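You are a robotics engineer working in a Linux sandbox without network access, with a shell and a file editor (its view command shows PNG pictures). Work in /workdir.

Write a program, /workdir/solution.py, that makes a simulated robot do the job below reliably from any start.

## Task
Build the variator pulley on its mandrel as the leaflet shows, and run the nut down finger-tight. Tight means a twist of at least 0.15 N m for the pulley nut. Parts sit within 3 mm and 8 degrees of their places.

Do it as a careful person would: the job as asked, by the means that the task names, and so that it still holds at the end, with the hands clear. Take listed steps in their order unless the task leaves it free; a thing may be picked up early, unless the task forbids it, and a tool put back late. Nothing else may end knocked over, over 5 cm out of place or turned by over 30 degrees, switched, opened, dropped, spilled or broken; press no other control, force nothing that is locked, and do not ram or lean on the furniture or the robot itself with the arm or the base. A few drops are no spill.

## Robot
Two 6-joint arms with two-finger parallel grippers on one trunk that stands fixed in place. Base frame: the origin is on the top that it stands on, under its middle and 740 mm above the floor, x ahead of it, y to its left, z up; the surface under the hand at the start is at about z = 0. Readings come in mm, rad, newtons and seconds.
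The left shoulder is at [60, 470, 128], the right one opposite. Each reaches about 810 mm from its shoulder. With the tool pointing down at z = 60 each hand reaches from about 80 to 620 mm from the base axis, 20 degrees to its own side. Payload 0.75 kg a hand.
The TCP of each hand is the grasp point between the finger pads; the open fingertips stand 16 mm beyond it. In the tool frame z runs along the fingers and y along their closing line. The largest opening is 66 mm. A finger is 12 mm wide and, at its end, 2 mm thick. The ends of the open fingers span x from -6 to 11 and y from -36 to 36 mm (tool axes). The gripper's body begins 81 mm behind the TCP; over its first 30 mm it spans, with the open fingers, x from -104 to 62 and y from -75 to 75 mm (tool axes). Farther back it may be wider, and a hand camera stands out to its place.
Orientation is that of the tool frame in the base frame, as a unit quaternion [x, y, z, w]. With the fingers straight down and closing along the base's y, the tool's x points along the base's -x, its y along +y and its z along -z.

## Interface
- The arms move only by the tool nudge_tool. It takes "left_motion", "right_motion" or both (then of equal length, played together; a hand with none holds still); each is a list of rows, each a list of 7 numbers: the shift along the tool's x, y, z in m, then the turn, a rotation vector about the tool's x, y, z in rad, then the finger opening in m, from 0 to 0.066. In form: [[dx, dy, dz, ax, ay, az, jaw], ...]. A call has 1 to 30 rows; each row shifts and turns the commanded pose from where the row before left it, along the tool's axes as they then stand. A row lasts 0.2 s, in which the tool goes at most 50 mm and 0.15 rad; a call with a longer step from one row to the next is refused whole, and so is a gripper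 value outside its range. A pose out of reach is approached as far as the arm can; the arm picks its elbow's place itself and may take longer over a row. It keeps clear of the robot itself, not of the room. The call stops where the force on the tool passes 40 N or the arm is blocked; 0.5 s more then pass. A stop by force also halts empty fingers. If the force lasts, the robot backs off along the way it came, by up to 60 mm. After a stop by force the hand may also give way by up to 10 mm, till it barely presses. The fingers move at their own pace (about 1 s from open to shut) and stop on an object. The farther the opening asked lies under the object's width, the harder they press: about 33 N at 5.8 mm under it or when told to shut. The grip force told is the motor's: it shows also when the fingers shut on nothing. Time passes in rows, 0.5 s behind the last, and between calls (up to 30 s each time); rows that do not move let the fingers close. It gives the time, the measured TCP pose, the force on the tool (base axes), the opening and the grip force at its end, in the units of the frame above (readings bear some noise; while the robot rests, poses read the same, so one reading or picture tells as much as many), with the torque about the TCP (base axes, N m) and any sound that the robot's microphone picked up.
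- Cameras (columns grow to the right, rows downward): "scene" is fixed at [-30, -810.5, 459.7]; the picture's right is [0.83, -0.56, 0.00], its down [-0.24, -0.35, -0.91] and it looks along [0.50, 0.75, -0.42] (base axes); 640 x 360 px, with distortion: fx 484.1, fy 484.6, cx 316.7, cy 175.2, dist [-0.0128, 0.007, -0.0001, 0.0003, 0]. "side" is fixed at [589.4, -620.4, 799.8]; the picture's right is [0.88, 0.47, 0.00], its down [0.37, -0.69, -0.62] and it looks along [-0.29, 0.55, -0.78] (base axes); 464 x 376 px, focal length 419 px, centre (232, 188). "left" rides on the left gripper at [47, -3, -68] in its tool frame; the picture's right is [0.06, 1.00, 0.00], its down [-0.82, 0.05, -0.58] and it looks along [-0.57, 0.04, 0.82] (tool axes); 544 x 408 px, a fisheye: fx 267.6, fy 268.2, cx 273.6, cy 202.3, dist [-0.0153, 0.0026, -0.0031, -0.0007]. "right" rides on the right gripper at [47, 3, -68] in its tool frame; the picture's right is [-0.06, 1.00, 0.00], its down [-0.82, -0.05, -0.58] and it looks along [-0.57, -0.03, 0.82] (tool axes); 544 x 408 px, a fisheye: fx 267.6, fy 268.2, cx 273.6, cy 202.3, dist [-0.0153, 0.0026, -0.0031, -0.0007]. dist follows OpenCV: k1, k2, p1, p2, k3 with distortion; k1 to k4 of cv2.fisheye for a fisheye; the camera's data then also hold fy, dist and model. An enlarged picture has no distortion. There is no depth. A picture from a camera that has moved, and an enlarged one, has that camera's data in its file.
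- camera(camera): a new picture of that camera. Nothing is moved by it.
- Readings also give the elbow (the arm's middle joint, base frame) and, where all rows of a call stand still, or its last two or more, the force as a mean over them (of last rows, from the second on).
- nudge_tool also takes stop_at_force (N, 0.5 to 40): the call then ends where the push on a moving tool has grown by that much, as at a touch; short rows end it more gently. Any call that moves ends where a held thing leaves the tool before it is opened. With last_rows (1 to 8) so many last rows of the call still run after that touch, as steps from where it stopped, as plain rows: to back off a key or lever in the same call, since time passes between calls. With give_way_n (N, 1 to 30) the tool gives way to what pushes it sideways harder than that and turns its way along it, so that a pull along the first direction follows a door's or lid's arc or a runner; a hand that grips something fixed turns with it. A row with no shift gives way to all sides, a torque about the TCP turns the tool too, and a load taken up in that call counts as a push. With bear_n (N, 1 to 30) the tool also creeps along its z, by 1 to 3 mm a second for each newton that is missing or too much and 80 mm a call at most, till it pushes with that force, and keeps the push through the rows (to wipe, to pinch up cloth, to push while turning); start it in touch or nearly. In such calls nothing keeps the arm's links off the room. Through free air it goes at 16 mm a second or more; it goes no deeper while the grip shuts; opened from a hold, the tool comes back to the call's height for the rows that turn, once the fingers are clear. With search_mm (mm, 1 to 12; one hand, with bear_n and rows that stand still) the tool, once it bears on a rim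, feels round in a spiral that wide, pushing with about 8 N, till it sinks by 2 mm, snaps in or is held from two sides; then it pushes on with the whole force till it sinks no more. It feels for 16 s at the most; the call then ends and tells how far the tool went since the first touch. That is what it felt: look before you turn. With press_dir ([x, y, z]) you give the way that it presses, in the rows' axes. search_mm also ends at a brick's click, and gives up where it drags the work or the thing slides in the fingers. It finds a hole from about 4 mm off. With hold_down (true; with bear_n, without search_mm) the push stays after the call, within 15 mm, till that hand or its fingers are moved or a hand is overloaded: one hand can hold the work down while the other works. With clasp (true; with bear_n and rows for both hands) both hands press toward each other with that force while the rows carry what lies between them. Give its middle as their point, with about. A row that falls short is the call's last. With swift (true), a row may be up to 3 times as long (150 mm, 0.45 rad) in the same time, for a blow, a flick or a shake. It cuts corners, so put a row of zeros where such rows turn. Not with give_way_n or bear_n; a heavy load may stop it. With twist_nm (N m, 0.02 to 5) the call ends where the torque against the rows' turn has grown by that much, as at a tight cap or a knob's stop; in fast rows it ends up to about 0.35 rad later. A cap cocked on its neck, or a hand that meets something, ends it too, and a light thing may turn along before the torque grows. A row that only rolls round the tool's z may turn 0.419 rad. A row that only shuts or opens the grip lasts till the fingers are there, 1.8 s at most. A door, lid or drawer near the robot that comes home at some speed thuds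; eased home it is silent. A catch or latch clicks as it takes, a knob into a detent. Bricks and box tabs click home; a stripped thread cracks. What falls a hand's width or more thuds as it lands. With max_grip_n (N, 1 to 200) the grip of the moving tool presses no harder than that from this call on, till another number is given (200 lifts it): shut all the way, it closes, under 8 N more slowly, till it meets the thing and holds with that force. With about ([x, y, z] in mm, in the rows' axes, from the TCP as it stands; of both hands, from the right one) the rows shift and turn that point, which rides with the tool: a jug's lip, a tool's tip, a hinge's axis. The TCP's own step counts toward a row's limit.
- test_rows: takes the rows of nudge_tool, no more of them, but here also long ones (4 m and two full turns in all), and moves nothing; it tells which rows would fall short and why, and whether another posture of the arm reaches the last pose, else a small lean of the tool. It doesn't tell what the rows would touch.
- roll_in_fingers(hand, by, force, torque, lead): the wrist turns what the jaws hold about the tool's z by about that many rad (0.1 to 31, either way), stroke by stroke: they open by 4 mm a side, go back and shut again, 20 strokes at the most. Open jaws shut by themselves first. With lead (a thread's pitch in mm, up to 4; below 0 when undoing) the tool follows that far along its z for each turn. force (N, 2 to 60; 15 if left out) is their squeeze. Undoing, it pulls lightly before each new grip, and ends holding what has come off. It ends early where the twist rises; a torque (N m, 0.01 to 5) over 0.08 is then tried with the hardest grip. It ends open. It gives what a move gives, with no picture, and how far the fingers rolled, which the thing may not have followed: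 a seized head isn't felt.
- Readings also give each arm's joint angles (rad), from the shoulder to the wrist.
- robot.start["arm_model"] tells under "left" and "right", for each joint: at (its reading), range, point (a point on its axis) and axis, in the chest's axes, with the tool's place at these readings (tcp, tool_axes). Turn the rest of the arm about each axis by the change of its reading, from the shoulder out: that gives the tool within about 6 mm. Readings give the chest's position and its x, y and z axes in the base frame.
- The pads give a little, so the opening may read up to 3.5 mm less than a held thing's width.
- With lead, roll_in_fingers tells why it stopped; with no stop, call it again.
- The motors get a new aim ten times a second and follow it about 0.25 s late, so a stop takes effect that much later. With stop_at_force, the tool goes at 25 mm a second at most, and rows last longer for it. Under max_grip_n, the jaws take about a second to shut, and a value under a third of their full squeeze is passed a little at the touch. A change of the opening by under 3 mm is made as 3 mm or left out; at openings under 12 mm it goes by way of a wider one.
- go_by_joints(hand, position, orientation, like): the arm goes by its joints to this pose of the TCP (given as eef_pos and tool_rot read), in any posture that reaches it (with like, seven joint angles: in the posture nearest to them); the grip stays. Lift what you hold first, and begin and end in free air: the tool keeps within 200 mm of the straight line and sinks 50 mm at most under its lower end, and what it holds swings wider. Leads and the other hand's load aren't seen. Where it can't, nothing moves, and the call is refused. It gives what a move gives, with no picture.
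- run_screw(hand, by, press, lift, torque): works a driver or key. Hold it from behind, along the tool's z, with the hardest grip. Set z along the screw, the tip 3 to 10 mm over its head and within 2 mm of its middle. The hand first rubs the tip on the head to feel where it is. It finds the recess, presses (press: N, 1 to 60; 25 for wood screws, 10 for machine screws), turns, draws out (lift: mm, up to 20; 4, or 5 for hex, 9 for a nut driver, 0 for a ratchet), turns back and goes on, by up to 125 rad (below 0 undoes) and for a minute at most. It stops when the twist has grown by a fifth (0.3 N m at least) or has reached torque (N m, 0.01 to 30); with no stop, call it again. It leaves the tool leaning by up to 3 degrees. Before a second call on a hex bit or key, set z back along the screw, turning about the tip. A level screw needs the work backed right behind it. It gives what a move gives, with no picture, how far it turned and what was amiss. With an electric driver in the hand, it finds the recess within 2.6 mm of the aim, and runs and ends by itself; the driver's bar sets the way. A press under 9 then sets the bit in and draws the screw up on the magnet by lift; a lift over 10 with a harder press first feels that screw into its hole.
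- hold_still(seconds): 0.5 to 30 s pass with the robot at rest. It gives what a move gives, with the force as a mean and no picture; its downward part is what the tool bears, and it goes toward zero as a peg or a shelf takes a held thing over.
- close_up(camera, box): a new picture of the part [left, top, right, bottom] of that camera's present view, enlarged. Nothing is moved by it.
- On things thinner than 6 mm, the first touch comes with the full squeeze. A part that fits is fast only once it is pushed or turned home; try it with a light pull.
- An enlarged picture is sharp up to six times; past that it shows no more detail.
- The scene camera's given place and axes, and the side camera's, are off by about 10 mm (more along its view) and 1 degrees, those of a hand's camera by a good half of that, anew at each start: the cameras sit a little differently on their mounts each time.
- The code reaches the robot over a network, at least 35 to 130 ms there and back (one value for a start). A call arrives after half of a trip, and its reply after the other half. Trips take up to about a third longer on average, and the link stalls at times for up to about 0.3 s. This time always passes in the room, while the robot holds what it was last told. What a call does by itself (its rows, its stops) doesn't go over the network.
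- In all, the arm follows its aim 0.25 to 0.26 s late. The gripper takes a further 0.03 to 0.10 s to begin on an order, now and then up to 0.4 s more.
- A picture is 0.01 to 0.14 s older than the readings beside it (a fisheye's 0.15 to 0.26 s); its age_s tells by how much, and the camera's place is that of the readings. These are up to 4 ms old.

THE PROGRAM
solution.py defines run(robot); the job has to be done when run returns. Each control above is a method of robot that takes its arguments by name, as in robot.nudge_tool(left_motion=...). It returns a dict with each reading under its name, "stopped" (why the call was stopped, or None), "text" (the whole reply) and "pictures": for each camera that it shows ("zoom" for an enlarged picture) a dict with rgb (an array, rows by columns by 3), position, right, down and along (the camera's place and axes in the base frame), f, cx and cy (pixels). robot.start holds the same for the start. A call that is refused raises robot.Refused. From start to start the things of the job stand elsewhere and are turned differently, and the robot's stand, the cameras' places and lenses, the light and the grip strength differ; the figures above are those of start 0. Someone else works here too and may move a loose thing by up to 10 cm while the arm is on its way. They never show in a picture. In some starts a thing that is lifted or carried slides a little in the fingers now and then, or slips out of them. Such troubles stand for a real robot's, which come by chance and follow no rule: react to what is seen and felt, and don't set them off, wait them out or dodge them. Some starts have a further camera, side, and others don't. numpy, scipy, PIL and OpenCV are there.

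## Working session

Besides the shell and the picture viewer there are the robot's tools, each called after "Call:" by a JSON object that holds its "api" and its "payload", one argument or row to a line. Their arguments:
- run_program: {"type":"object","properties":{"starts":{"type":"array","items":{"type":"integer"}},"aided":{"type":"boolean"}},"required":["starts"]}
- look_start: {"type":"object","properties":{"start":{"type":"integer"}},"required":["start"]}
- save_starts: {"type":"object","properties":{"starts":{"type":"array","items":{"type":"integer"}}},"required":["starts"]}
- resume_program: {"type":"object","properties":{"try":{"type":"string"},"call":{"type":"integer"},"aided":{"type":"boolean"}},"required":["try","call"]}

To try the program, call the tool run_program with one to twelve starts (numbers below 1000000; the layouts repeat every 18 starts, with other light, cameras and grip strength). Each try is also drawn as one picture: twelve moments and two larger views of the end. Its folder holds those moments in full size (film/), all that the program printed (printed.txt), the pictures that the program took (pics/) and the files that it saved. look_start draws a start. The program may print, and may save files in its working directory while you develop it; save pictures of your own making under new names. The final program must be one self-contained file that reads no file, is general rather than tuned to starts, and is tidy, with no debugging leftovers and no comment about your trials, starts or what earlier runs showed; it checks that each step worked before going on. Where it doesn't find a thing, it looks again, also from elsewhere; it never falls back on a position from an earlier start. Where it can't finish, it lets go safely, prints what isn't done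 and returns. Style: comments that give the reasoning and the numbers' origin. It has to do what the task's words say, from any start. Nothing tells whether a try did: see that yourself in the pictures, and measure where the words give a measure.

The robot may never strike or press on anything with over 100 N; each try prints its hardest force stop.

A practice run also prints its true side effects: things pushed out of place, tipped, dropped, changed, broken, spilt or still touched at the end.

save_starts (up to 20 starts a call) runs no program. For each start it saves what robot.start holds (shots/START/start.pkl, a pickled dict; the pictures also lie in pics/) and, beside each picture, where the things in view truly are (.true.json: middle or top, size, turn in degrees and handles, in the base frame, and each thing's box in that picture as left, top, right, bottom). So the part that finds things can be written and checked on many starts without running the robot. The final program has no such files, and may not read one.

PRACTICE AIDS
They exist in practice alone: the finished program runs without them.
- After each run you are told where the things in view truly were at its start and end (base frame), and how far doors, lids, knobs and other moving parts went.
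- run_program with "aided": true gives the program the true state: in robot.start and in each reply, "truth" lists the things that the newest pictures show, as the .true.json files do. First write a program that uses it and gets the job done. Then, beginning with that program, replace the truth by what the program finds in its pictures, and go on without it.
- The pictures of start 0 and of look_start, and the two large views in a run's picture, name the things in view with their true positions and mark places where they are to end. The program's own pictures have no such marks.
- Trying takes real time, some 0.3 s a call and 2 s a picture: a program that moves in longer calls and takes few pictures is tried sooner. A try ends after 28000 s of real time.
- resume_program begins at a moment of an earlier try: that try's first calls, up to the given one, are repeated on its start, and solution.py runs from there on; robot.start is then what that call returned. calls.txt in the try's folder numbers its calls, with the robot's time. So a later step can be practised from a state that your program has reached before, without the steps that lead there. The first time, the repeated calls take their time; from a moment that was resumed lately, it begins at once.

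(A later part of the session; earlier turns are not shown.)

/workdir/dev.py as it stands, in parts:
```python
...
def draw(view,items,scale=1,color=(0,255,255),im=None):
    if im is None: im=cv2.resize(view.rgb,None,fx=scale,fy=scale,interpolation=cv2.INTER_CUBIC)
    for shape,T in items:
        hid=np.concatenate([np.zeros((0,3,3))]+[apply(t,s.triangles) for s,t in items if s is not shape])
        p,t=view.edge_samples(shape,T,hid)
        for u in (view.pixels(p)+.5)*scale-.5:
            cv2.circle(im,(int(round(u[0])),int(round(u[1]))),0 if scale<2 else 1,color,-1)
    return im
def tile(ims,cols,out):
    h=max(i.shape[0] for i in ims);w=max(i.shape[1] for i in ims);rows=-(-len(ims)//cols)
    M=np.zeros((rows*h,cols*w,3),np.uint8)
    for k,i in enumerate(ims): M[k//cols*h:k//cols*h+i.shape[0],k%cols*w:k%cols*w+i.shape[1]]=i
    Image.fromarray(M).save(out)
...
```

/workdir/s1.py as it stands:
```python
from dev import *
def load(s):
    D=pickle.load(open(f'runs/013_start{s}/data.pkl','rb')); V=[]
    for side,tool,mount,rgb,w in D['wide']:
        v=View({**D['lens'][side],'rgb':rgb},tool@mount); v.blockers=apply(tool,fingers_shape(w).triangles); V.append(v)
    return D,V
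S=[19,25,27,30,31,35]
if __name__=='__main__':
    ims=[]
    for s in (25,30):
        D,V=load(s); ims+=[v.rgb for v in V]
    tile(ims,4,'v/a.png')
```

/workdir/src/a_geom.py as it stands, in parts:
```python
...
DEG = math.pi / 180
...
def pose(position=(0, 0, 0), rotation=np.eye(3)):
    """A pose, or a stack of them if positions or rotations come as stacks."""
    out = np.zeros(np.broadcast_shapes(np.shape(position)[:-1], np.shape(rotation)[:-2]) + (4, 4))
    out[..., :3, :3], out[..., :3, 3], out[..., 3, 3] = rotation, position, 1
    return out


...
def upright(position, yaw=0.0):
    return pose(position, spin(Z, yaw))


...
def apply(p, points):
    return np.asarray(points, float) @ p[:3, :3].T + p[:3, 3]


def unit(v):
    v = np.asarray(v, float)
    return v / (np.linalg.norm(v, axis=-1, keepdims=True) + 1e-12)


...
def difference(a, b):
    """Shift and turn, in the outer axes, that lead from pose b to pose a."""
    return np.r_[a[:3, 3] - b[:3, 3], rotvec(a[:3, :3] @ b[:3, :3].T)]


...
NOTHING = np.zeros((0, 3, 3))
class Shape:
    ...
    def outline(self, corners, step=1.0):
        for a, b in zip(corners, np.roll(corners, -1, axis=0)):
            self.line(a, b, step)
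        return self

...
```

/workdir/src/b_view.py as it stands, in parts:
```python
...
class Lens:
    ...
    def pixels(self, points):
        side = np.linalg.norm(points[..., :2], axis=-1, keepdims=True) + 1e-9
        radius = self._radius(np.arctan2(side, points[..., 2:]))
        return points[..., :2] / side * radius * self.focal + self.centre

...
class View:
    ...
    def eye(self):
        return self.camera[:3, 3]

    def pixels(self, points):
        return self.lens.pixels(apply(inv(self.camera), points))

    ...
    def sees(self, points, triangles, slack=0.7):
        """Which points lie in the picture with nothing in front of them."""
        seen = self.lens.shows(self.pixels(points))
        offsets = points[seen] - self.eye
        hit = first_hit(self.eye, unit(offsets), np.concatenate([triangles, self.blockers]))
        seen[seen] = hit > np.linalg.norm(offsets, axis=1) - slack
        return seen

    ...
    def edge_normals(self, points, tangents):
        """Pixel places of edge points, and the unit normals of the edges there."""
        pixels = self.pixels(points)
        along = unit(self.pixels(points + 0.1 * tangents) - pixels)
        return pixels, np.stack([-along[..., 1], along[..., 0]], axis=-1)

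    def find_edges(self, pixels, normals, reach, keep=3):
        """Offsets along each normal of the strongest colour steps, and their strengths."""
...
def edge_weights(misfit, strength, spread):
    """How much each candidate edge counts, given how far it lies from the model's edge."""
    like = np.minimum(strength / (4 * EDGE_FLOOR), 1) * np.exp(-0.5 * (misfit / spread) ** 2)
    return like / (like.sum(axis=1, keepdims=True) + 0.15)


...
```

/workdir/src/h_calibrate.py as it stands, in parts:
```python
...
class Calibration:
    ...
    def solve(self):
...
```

View /workdir/v/a.png

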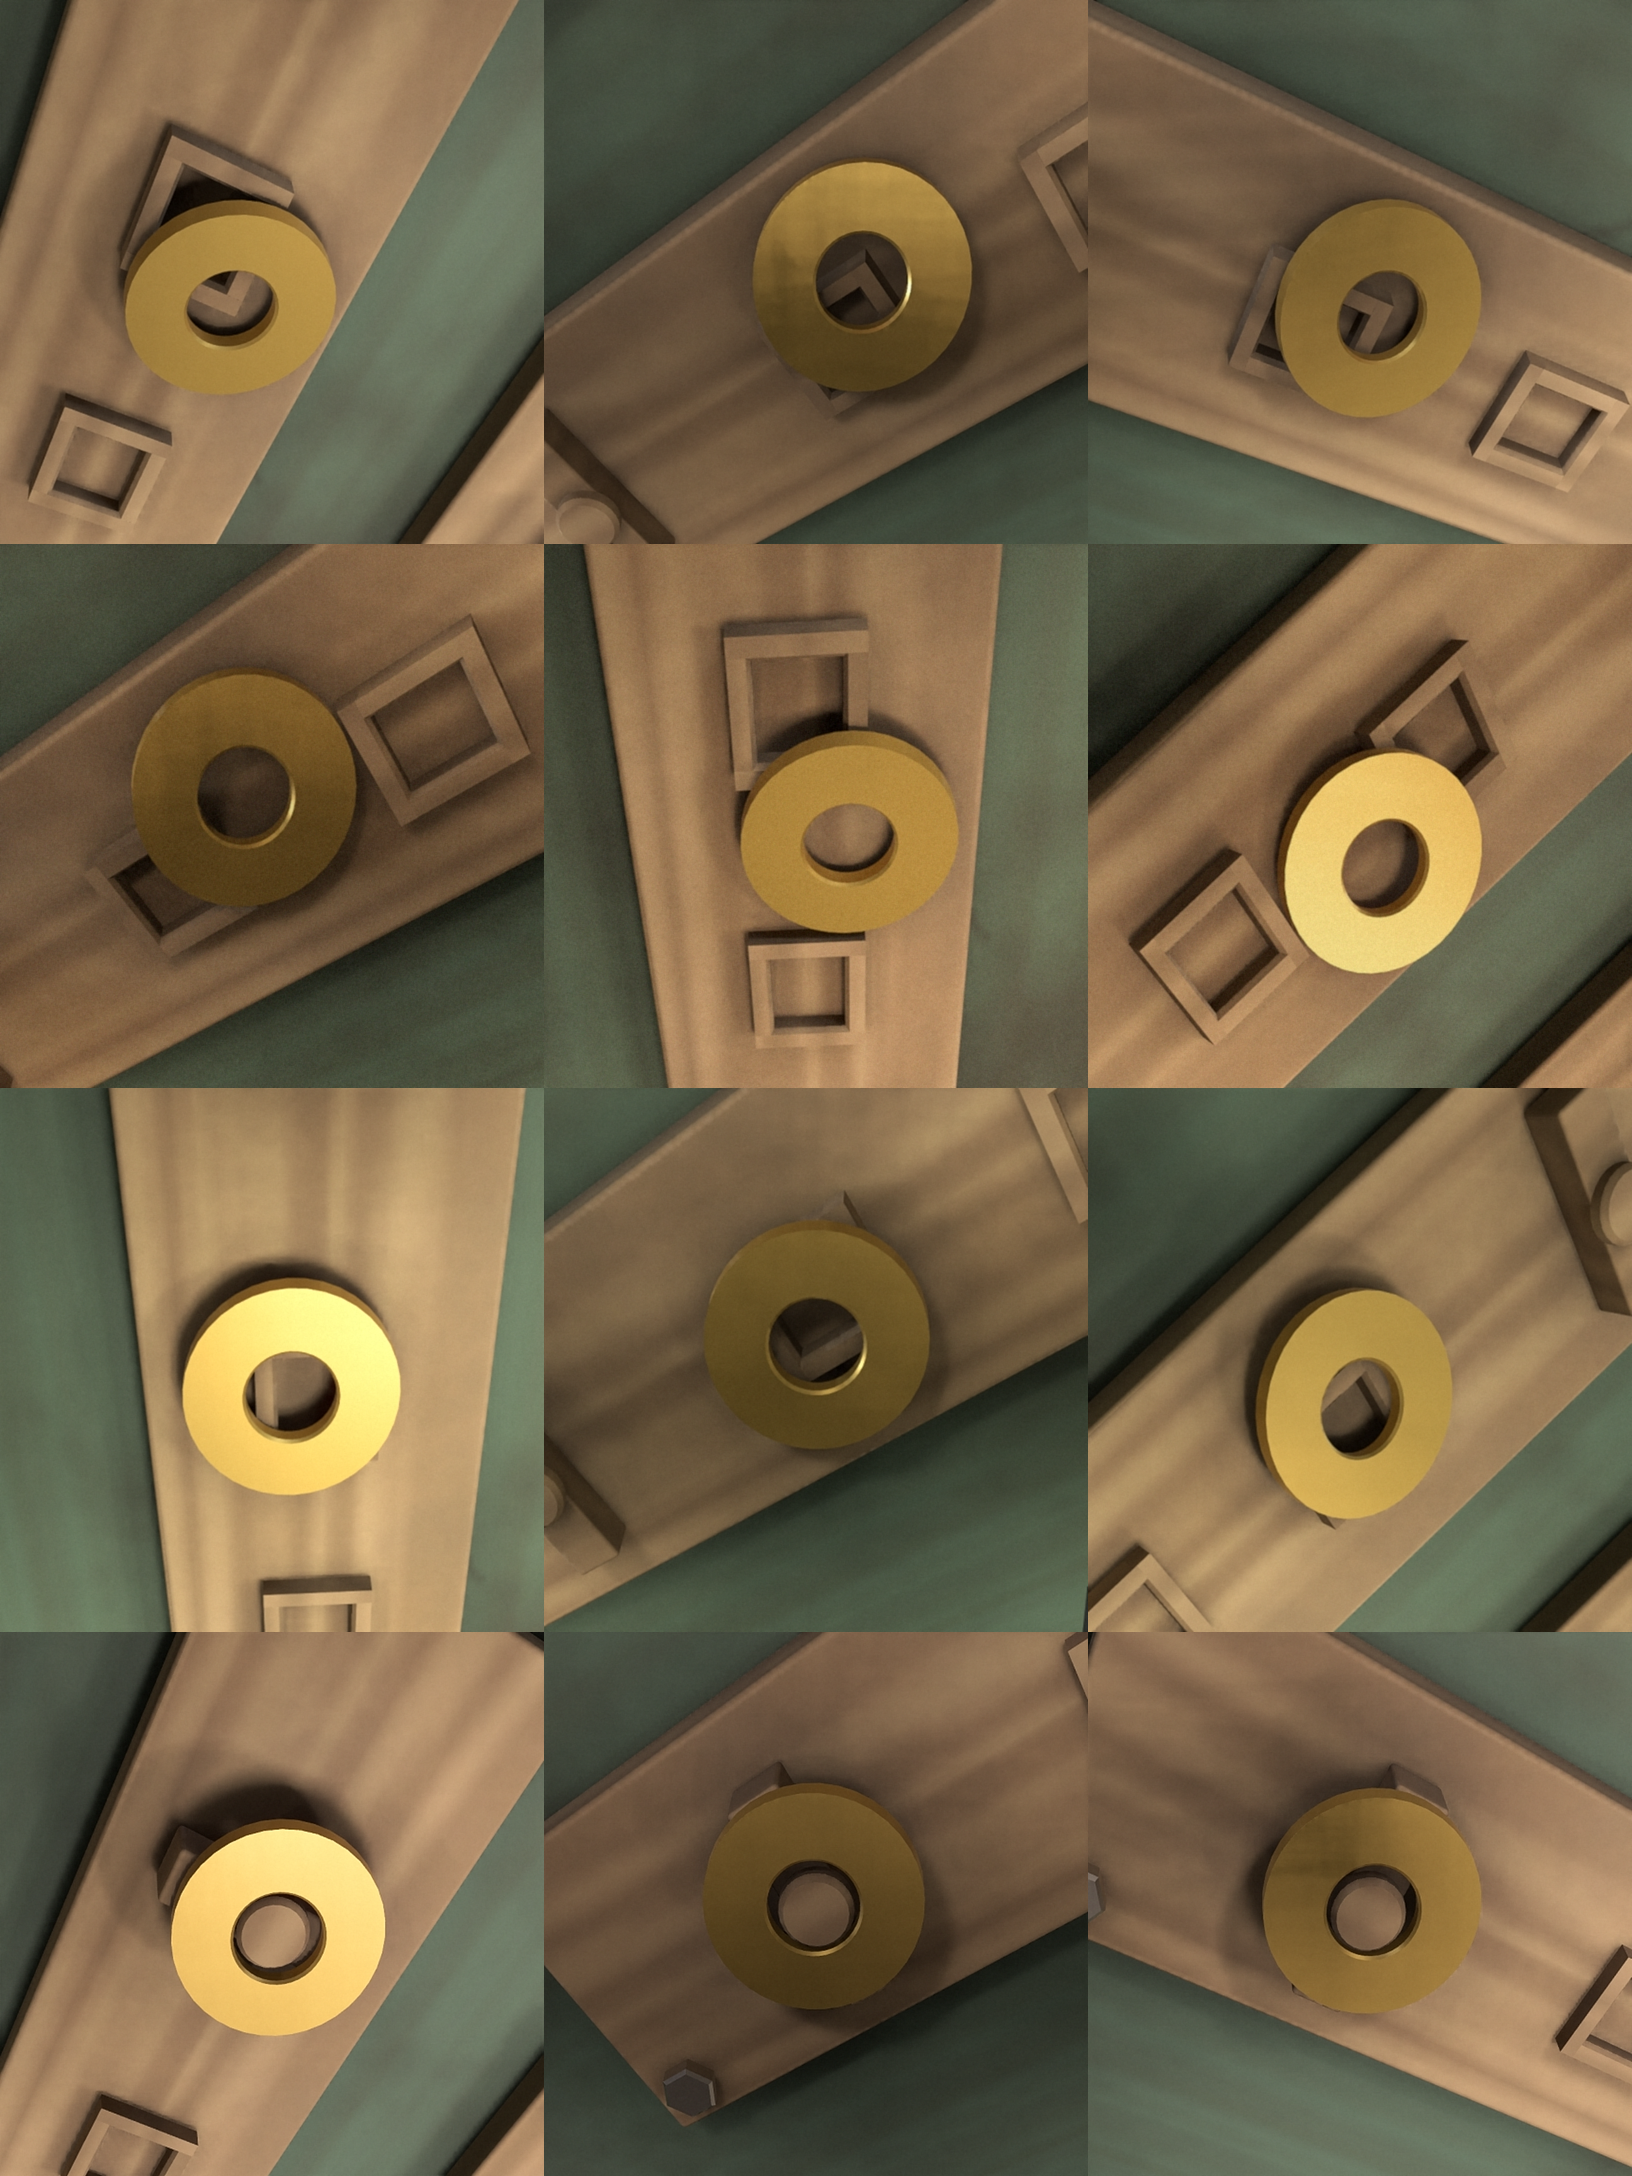

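View /workdir/v/id19.png

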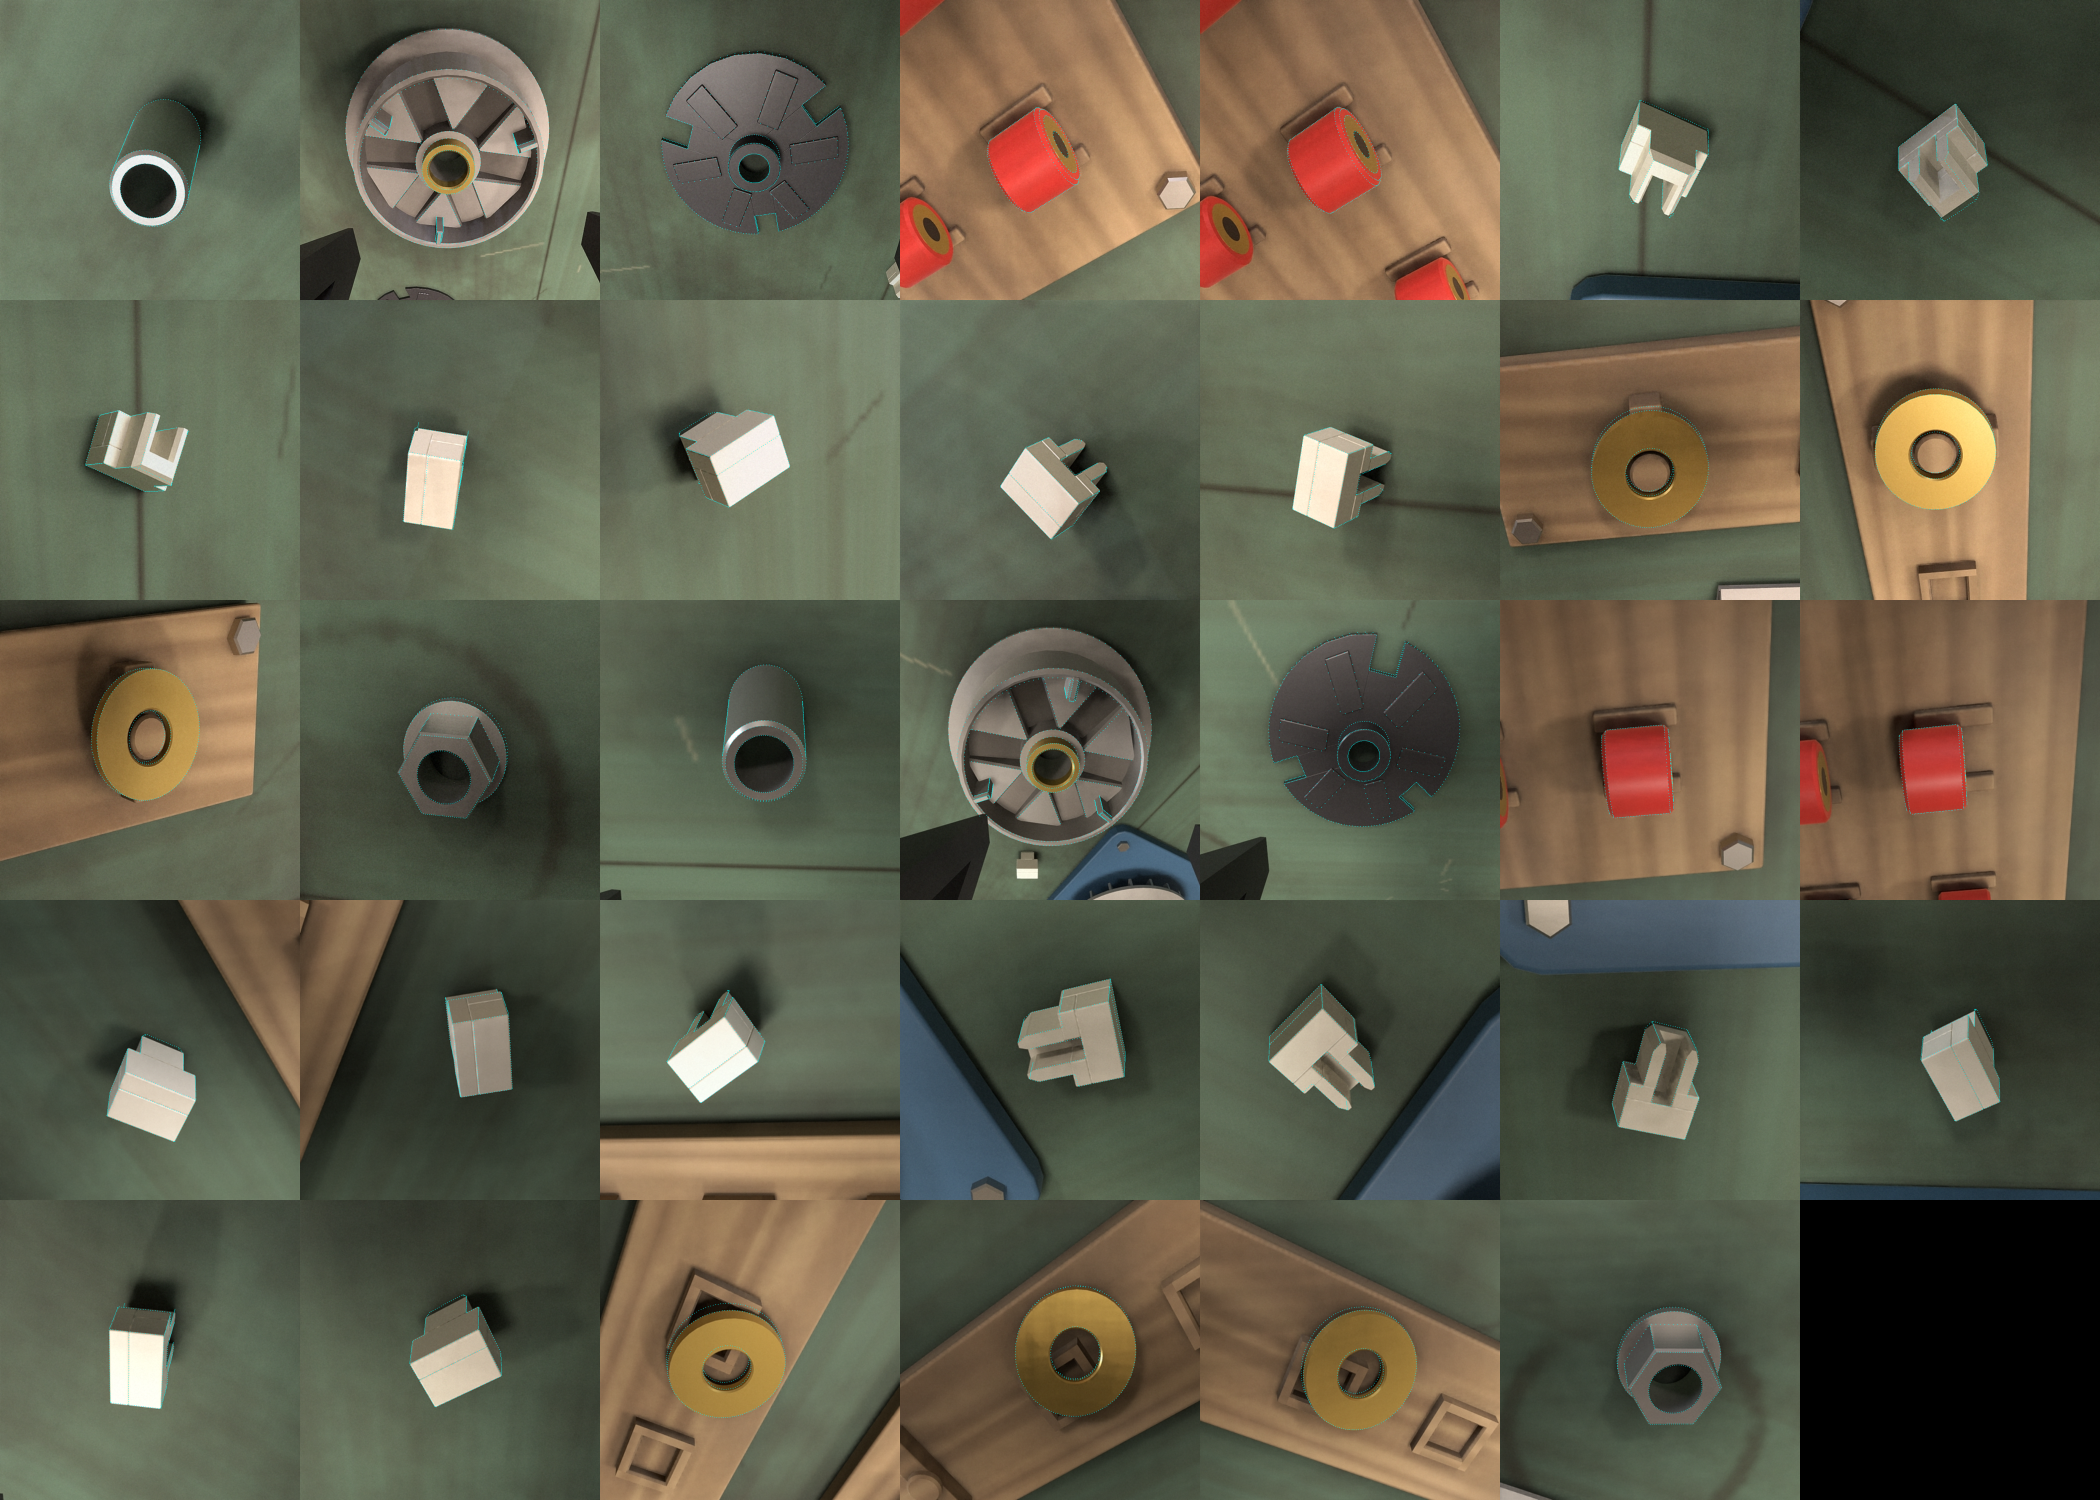

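```bash
cd /workdir && cat > t.py <<'E'
from s3 import *
def lf(w=210,d=134,h=265,z0=0):
    return Shape().outline(np.array([(0,-w,z0),(0,w,z0),(d,w,h),(d,-w,h)]),6.13)
ims=[]
for s in (25,30,31,35):
    D,V=load(s); l=[t for t in D['truth'] if t['name']=='leaflet'][0]
    T=upright(np.array(l['centre'])*(1,1,0),(l['yaw']+90)*DEG)@pose(-X*96); T0=T
    par=dict(w=210,d=150,h=265,z0=0)
    # triangulating fit with the pose held upright
    for reach in (24,16,10,6,4,3,3):
        rows=[]
        def P(x): 
            sh=lf(par['w']+x[0],par['d']+x[1],par['h']+x[2]); return sh
        base=np.array([(0,-1,0),(0,1,0),(1,1,1),(1,-1,1)],float); sh=Shape().outline(base,.02)
        def W(x): return apply(T@upright((x[3],x[4],0),x[5]/200),sh.points*(par['d']+x[1],par['w']+x[0],par['h']+x[2])), unit(sh.tangents*(par['d'],par['w'],par['h']))@T[:3,:3].T
        for v in V:
            p,t=W(np.zeros(6)); k=v.sees(p,NOTHING)
            if k.sum()<5: continue
            px,nr=v.edge_normals(p[k],t[k]); off,st=v.find_edges(px,nr,reach)
            rows.append((np.column_stack([np.sum((v.pixels(W(e*.01)[0][k])-px)*nr,1)/.01 for e in np.eye(6)]),off,st))
        J,off,st=[np.vstack(a) for a in zip(*rows)]; x=np.zeros(6)
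        for sp in (2,2,3,3,4,4):
            w=edge_weights(off-(J@x)[:,None],st**3/8,max(reach/sp,1)); x=np.linalg.solve(J.T@(J*w.sum(1)[:,None])+.01*np.eye(6),J.T@(w*off).sum(1))
        T=T@upright((x[3],x[4],0),x[5]/200); par['w']+=x[0];par['d']+=x[1];par['h']+=x[2]
    print(s,par,difference(T,T0),w.sum(1).mean())
    ims+=[draw(V[i],[(lf(**par),T)],1,(255,0,255)) for i in(1,5)]
tile(ims,4,'v/a.png')
E
python3 t.py
```

```text
25 {'w': np.float64(211.32874025115544), 'd': np.float64(145.89345433232043), 'h': np.float64(266.49442695849007), 'z0': 0} [-1.52  1.2   0.    0.    0.   -0.01] 0.8232487091133943
30 {'w': np.float64(210.62826772269952), 'd': np.float64(147.35778907449352), 'h': np.float64(266.53459828479464), 'z0': 0} [ 0.37 -0.18  0.    0.    0.   -0.01] 0.763242205345994
31 {'w': np.float64(210.76197914380253), 'd': np.float64(139.71949540290478), 'h': np.float64(268.5620650267652), 'z0': 0} [-4.21  0.93  0.    0.    0.   -0.  ] 0.761313923377734
35 {'w': np.float64(210.6215532607943), 'd': np.float64(145.0311919530593), 'h': np.float64(267.30876315767165), 'z0': 0} [-3.73  2.95  0.    0.    0.    0.01] 0.7654741508111054
```

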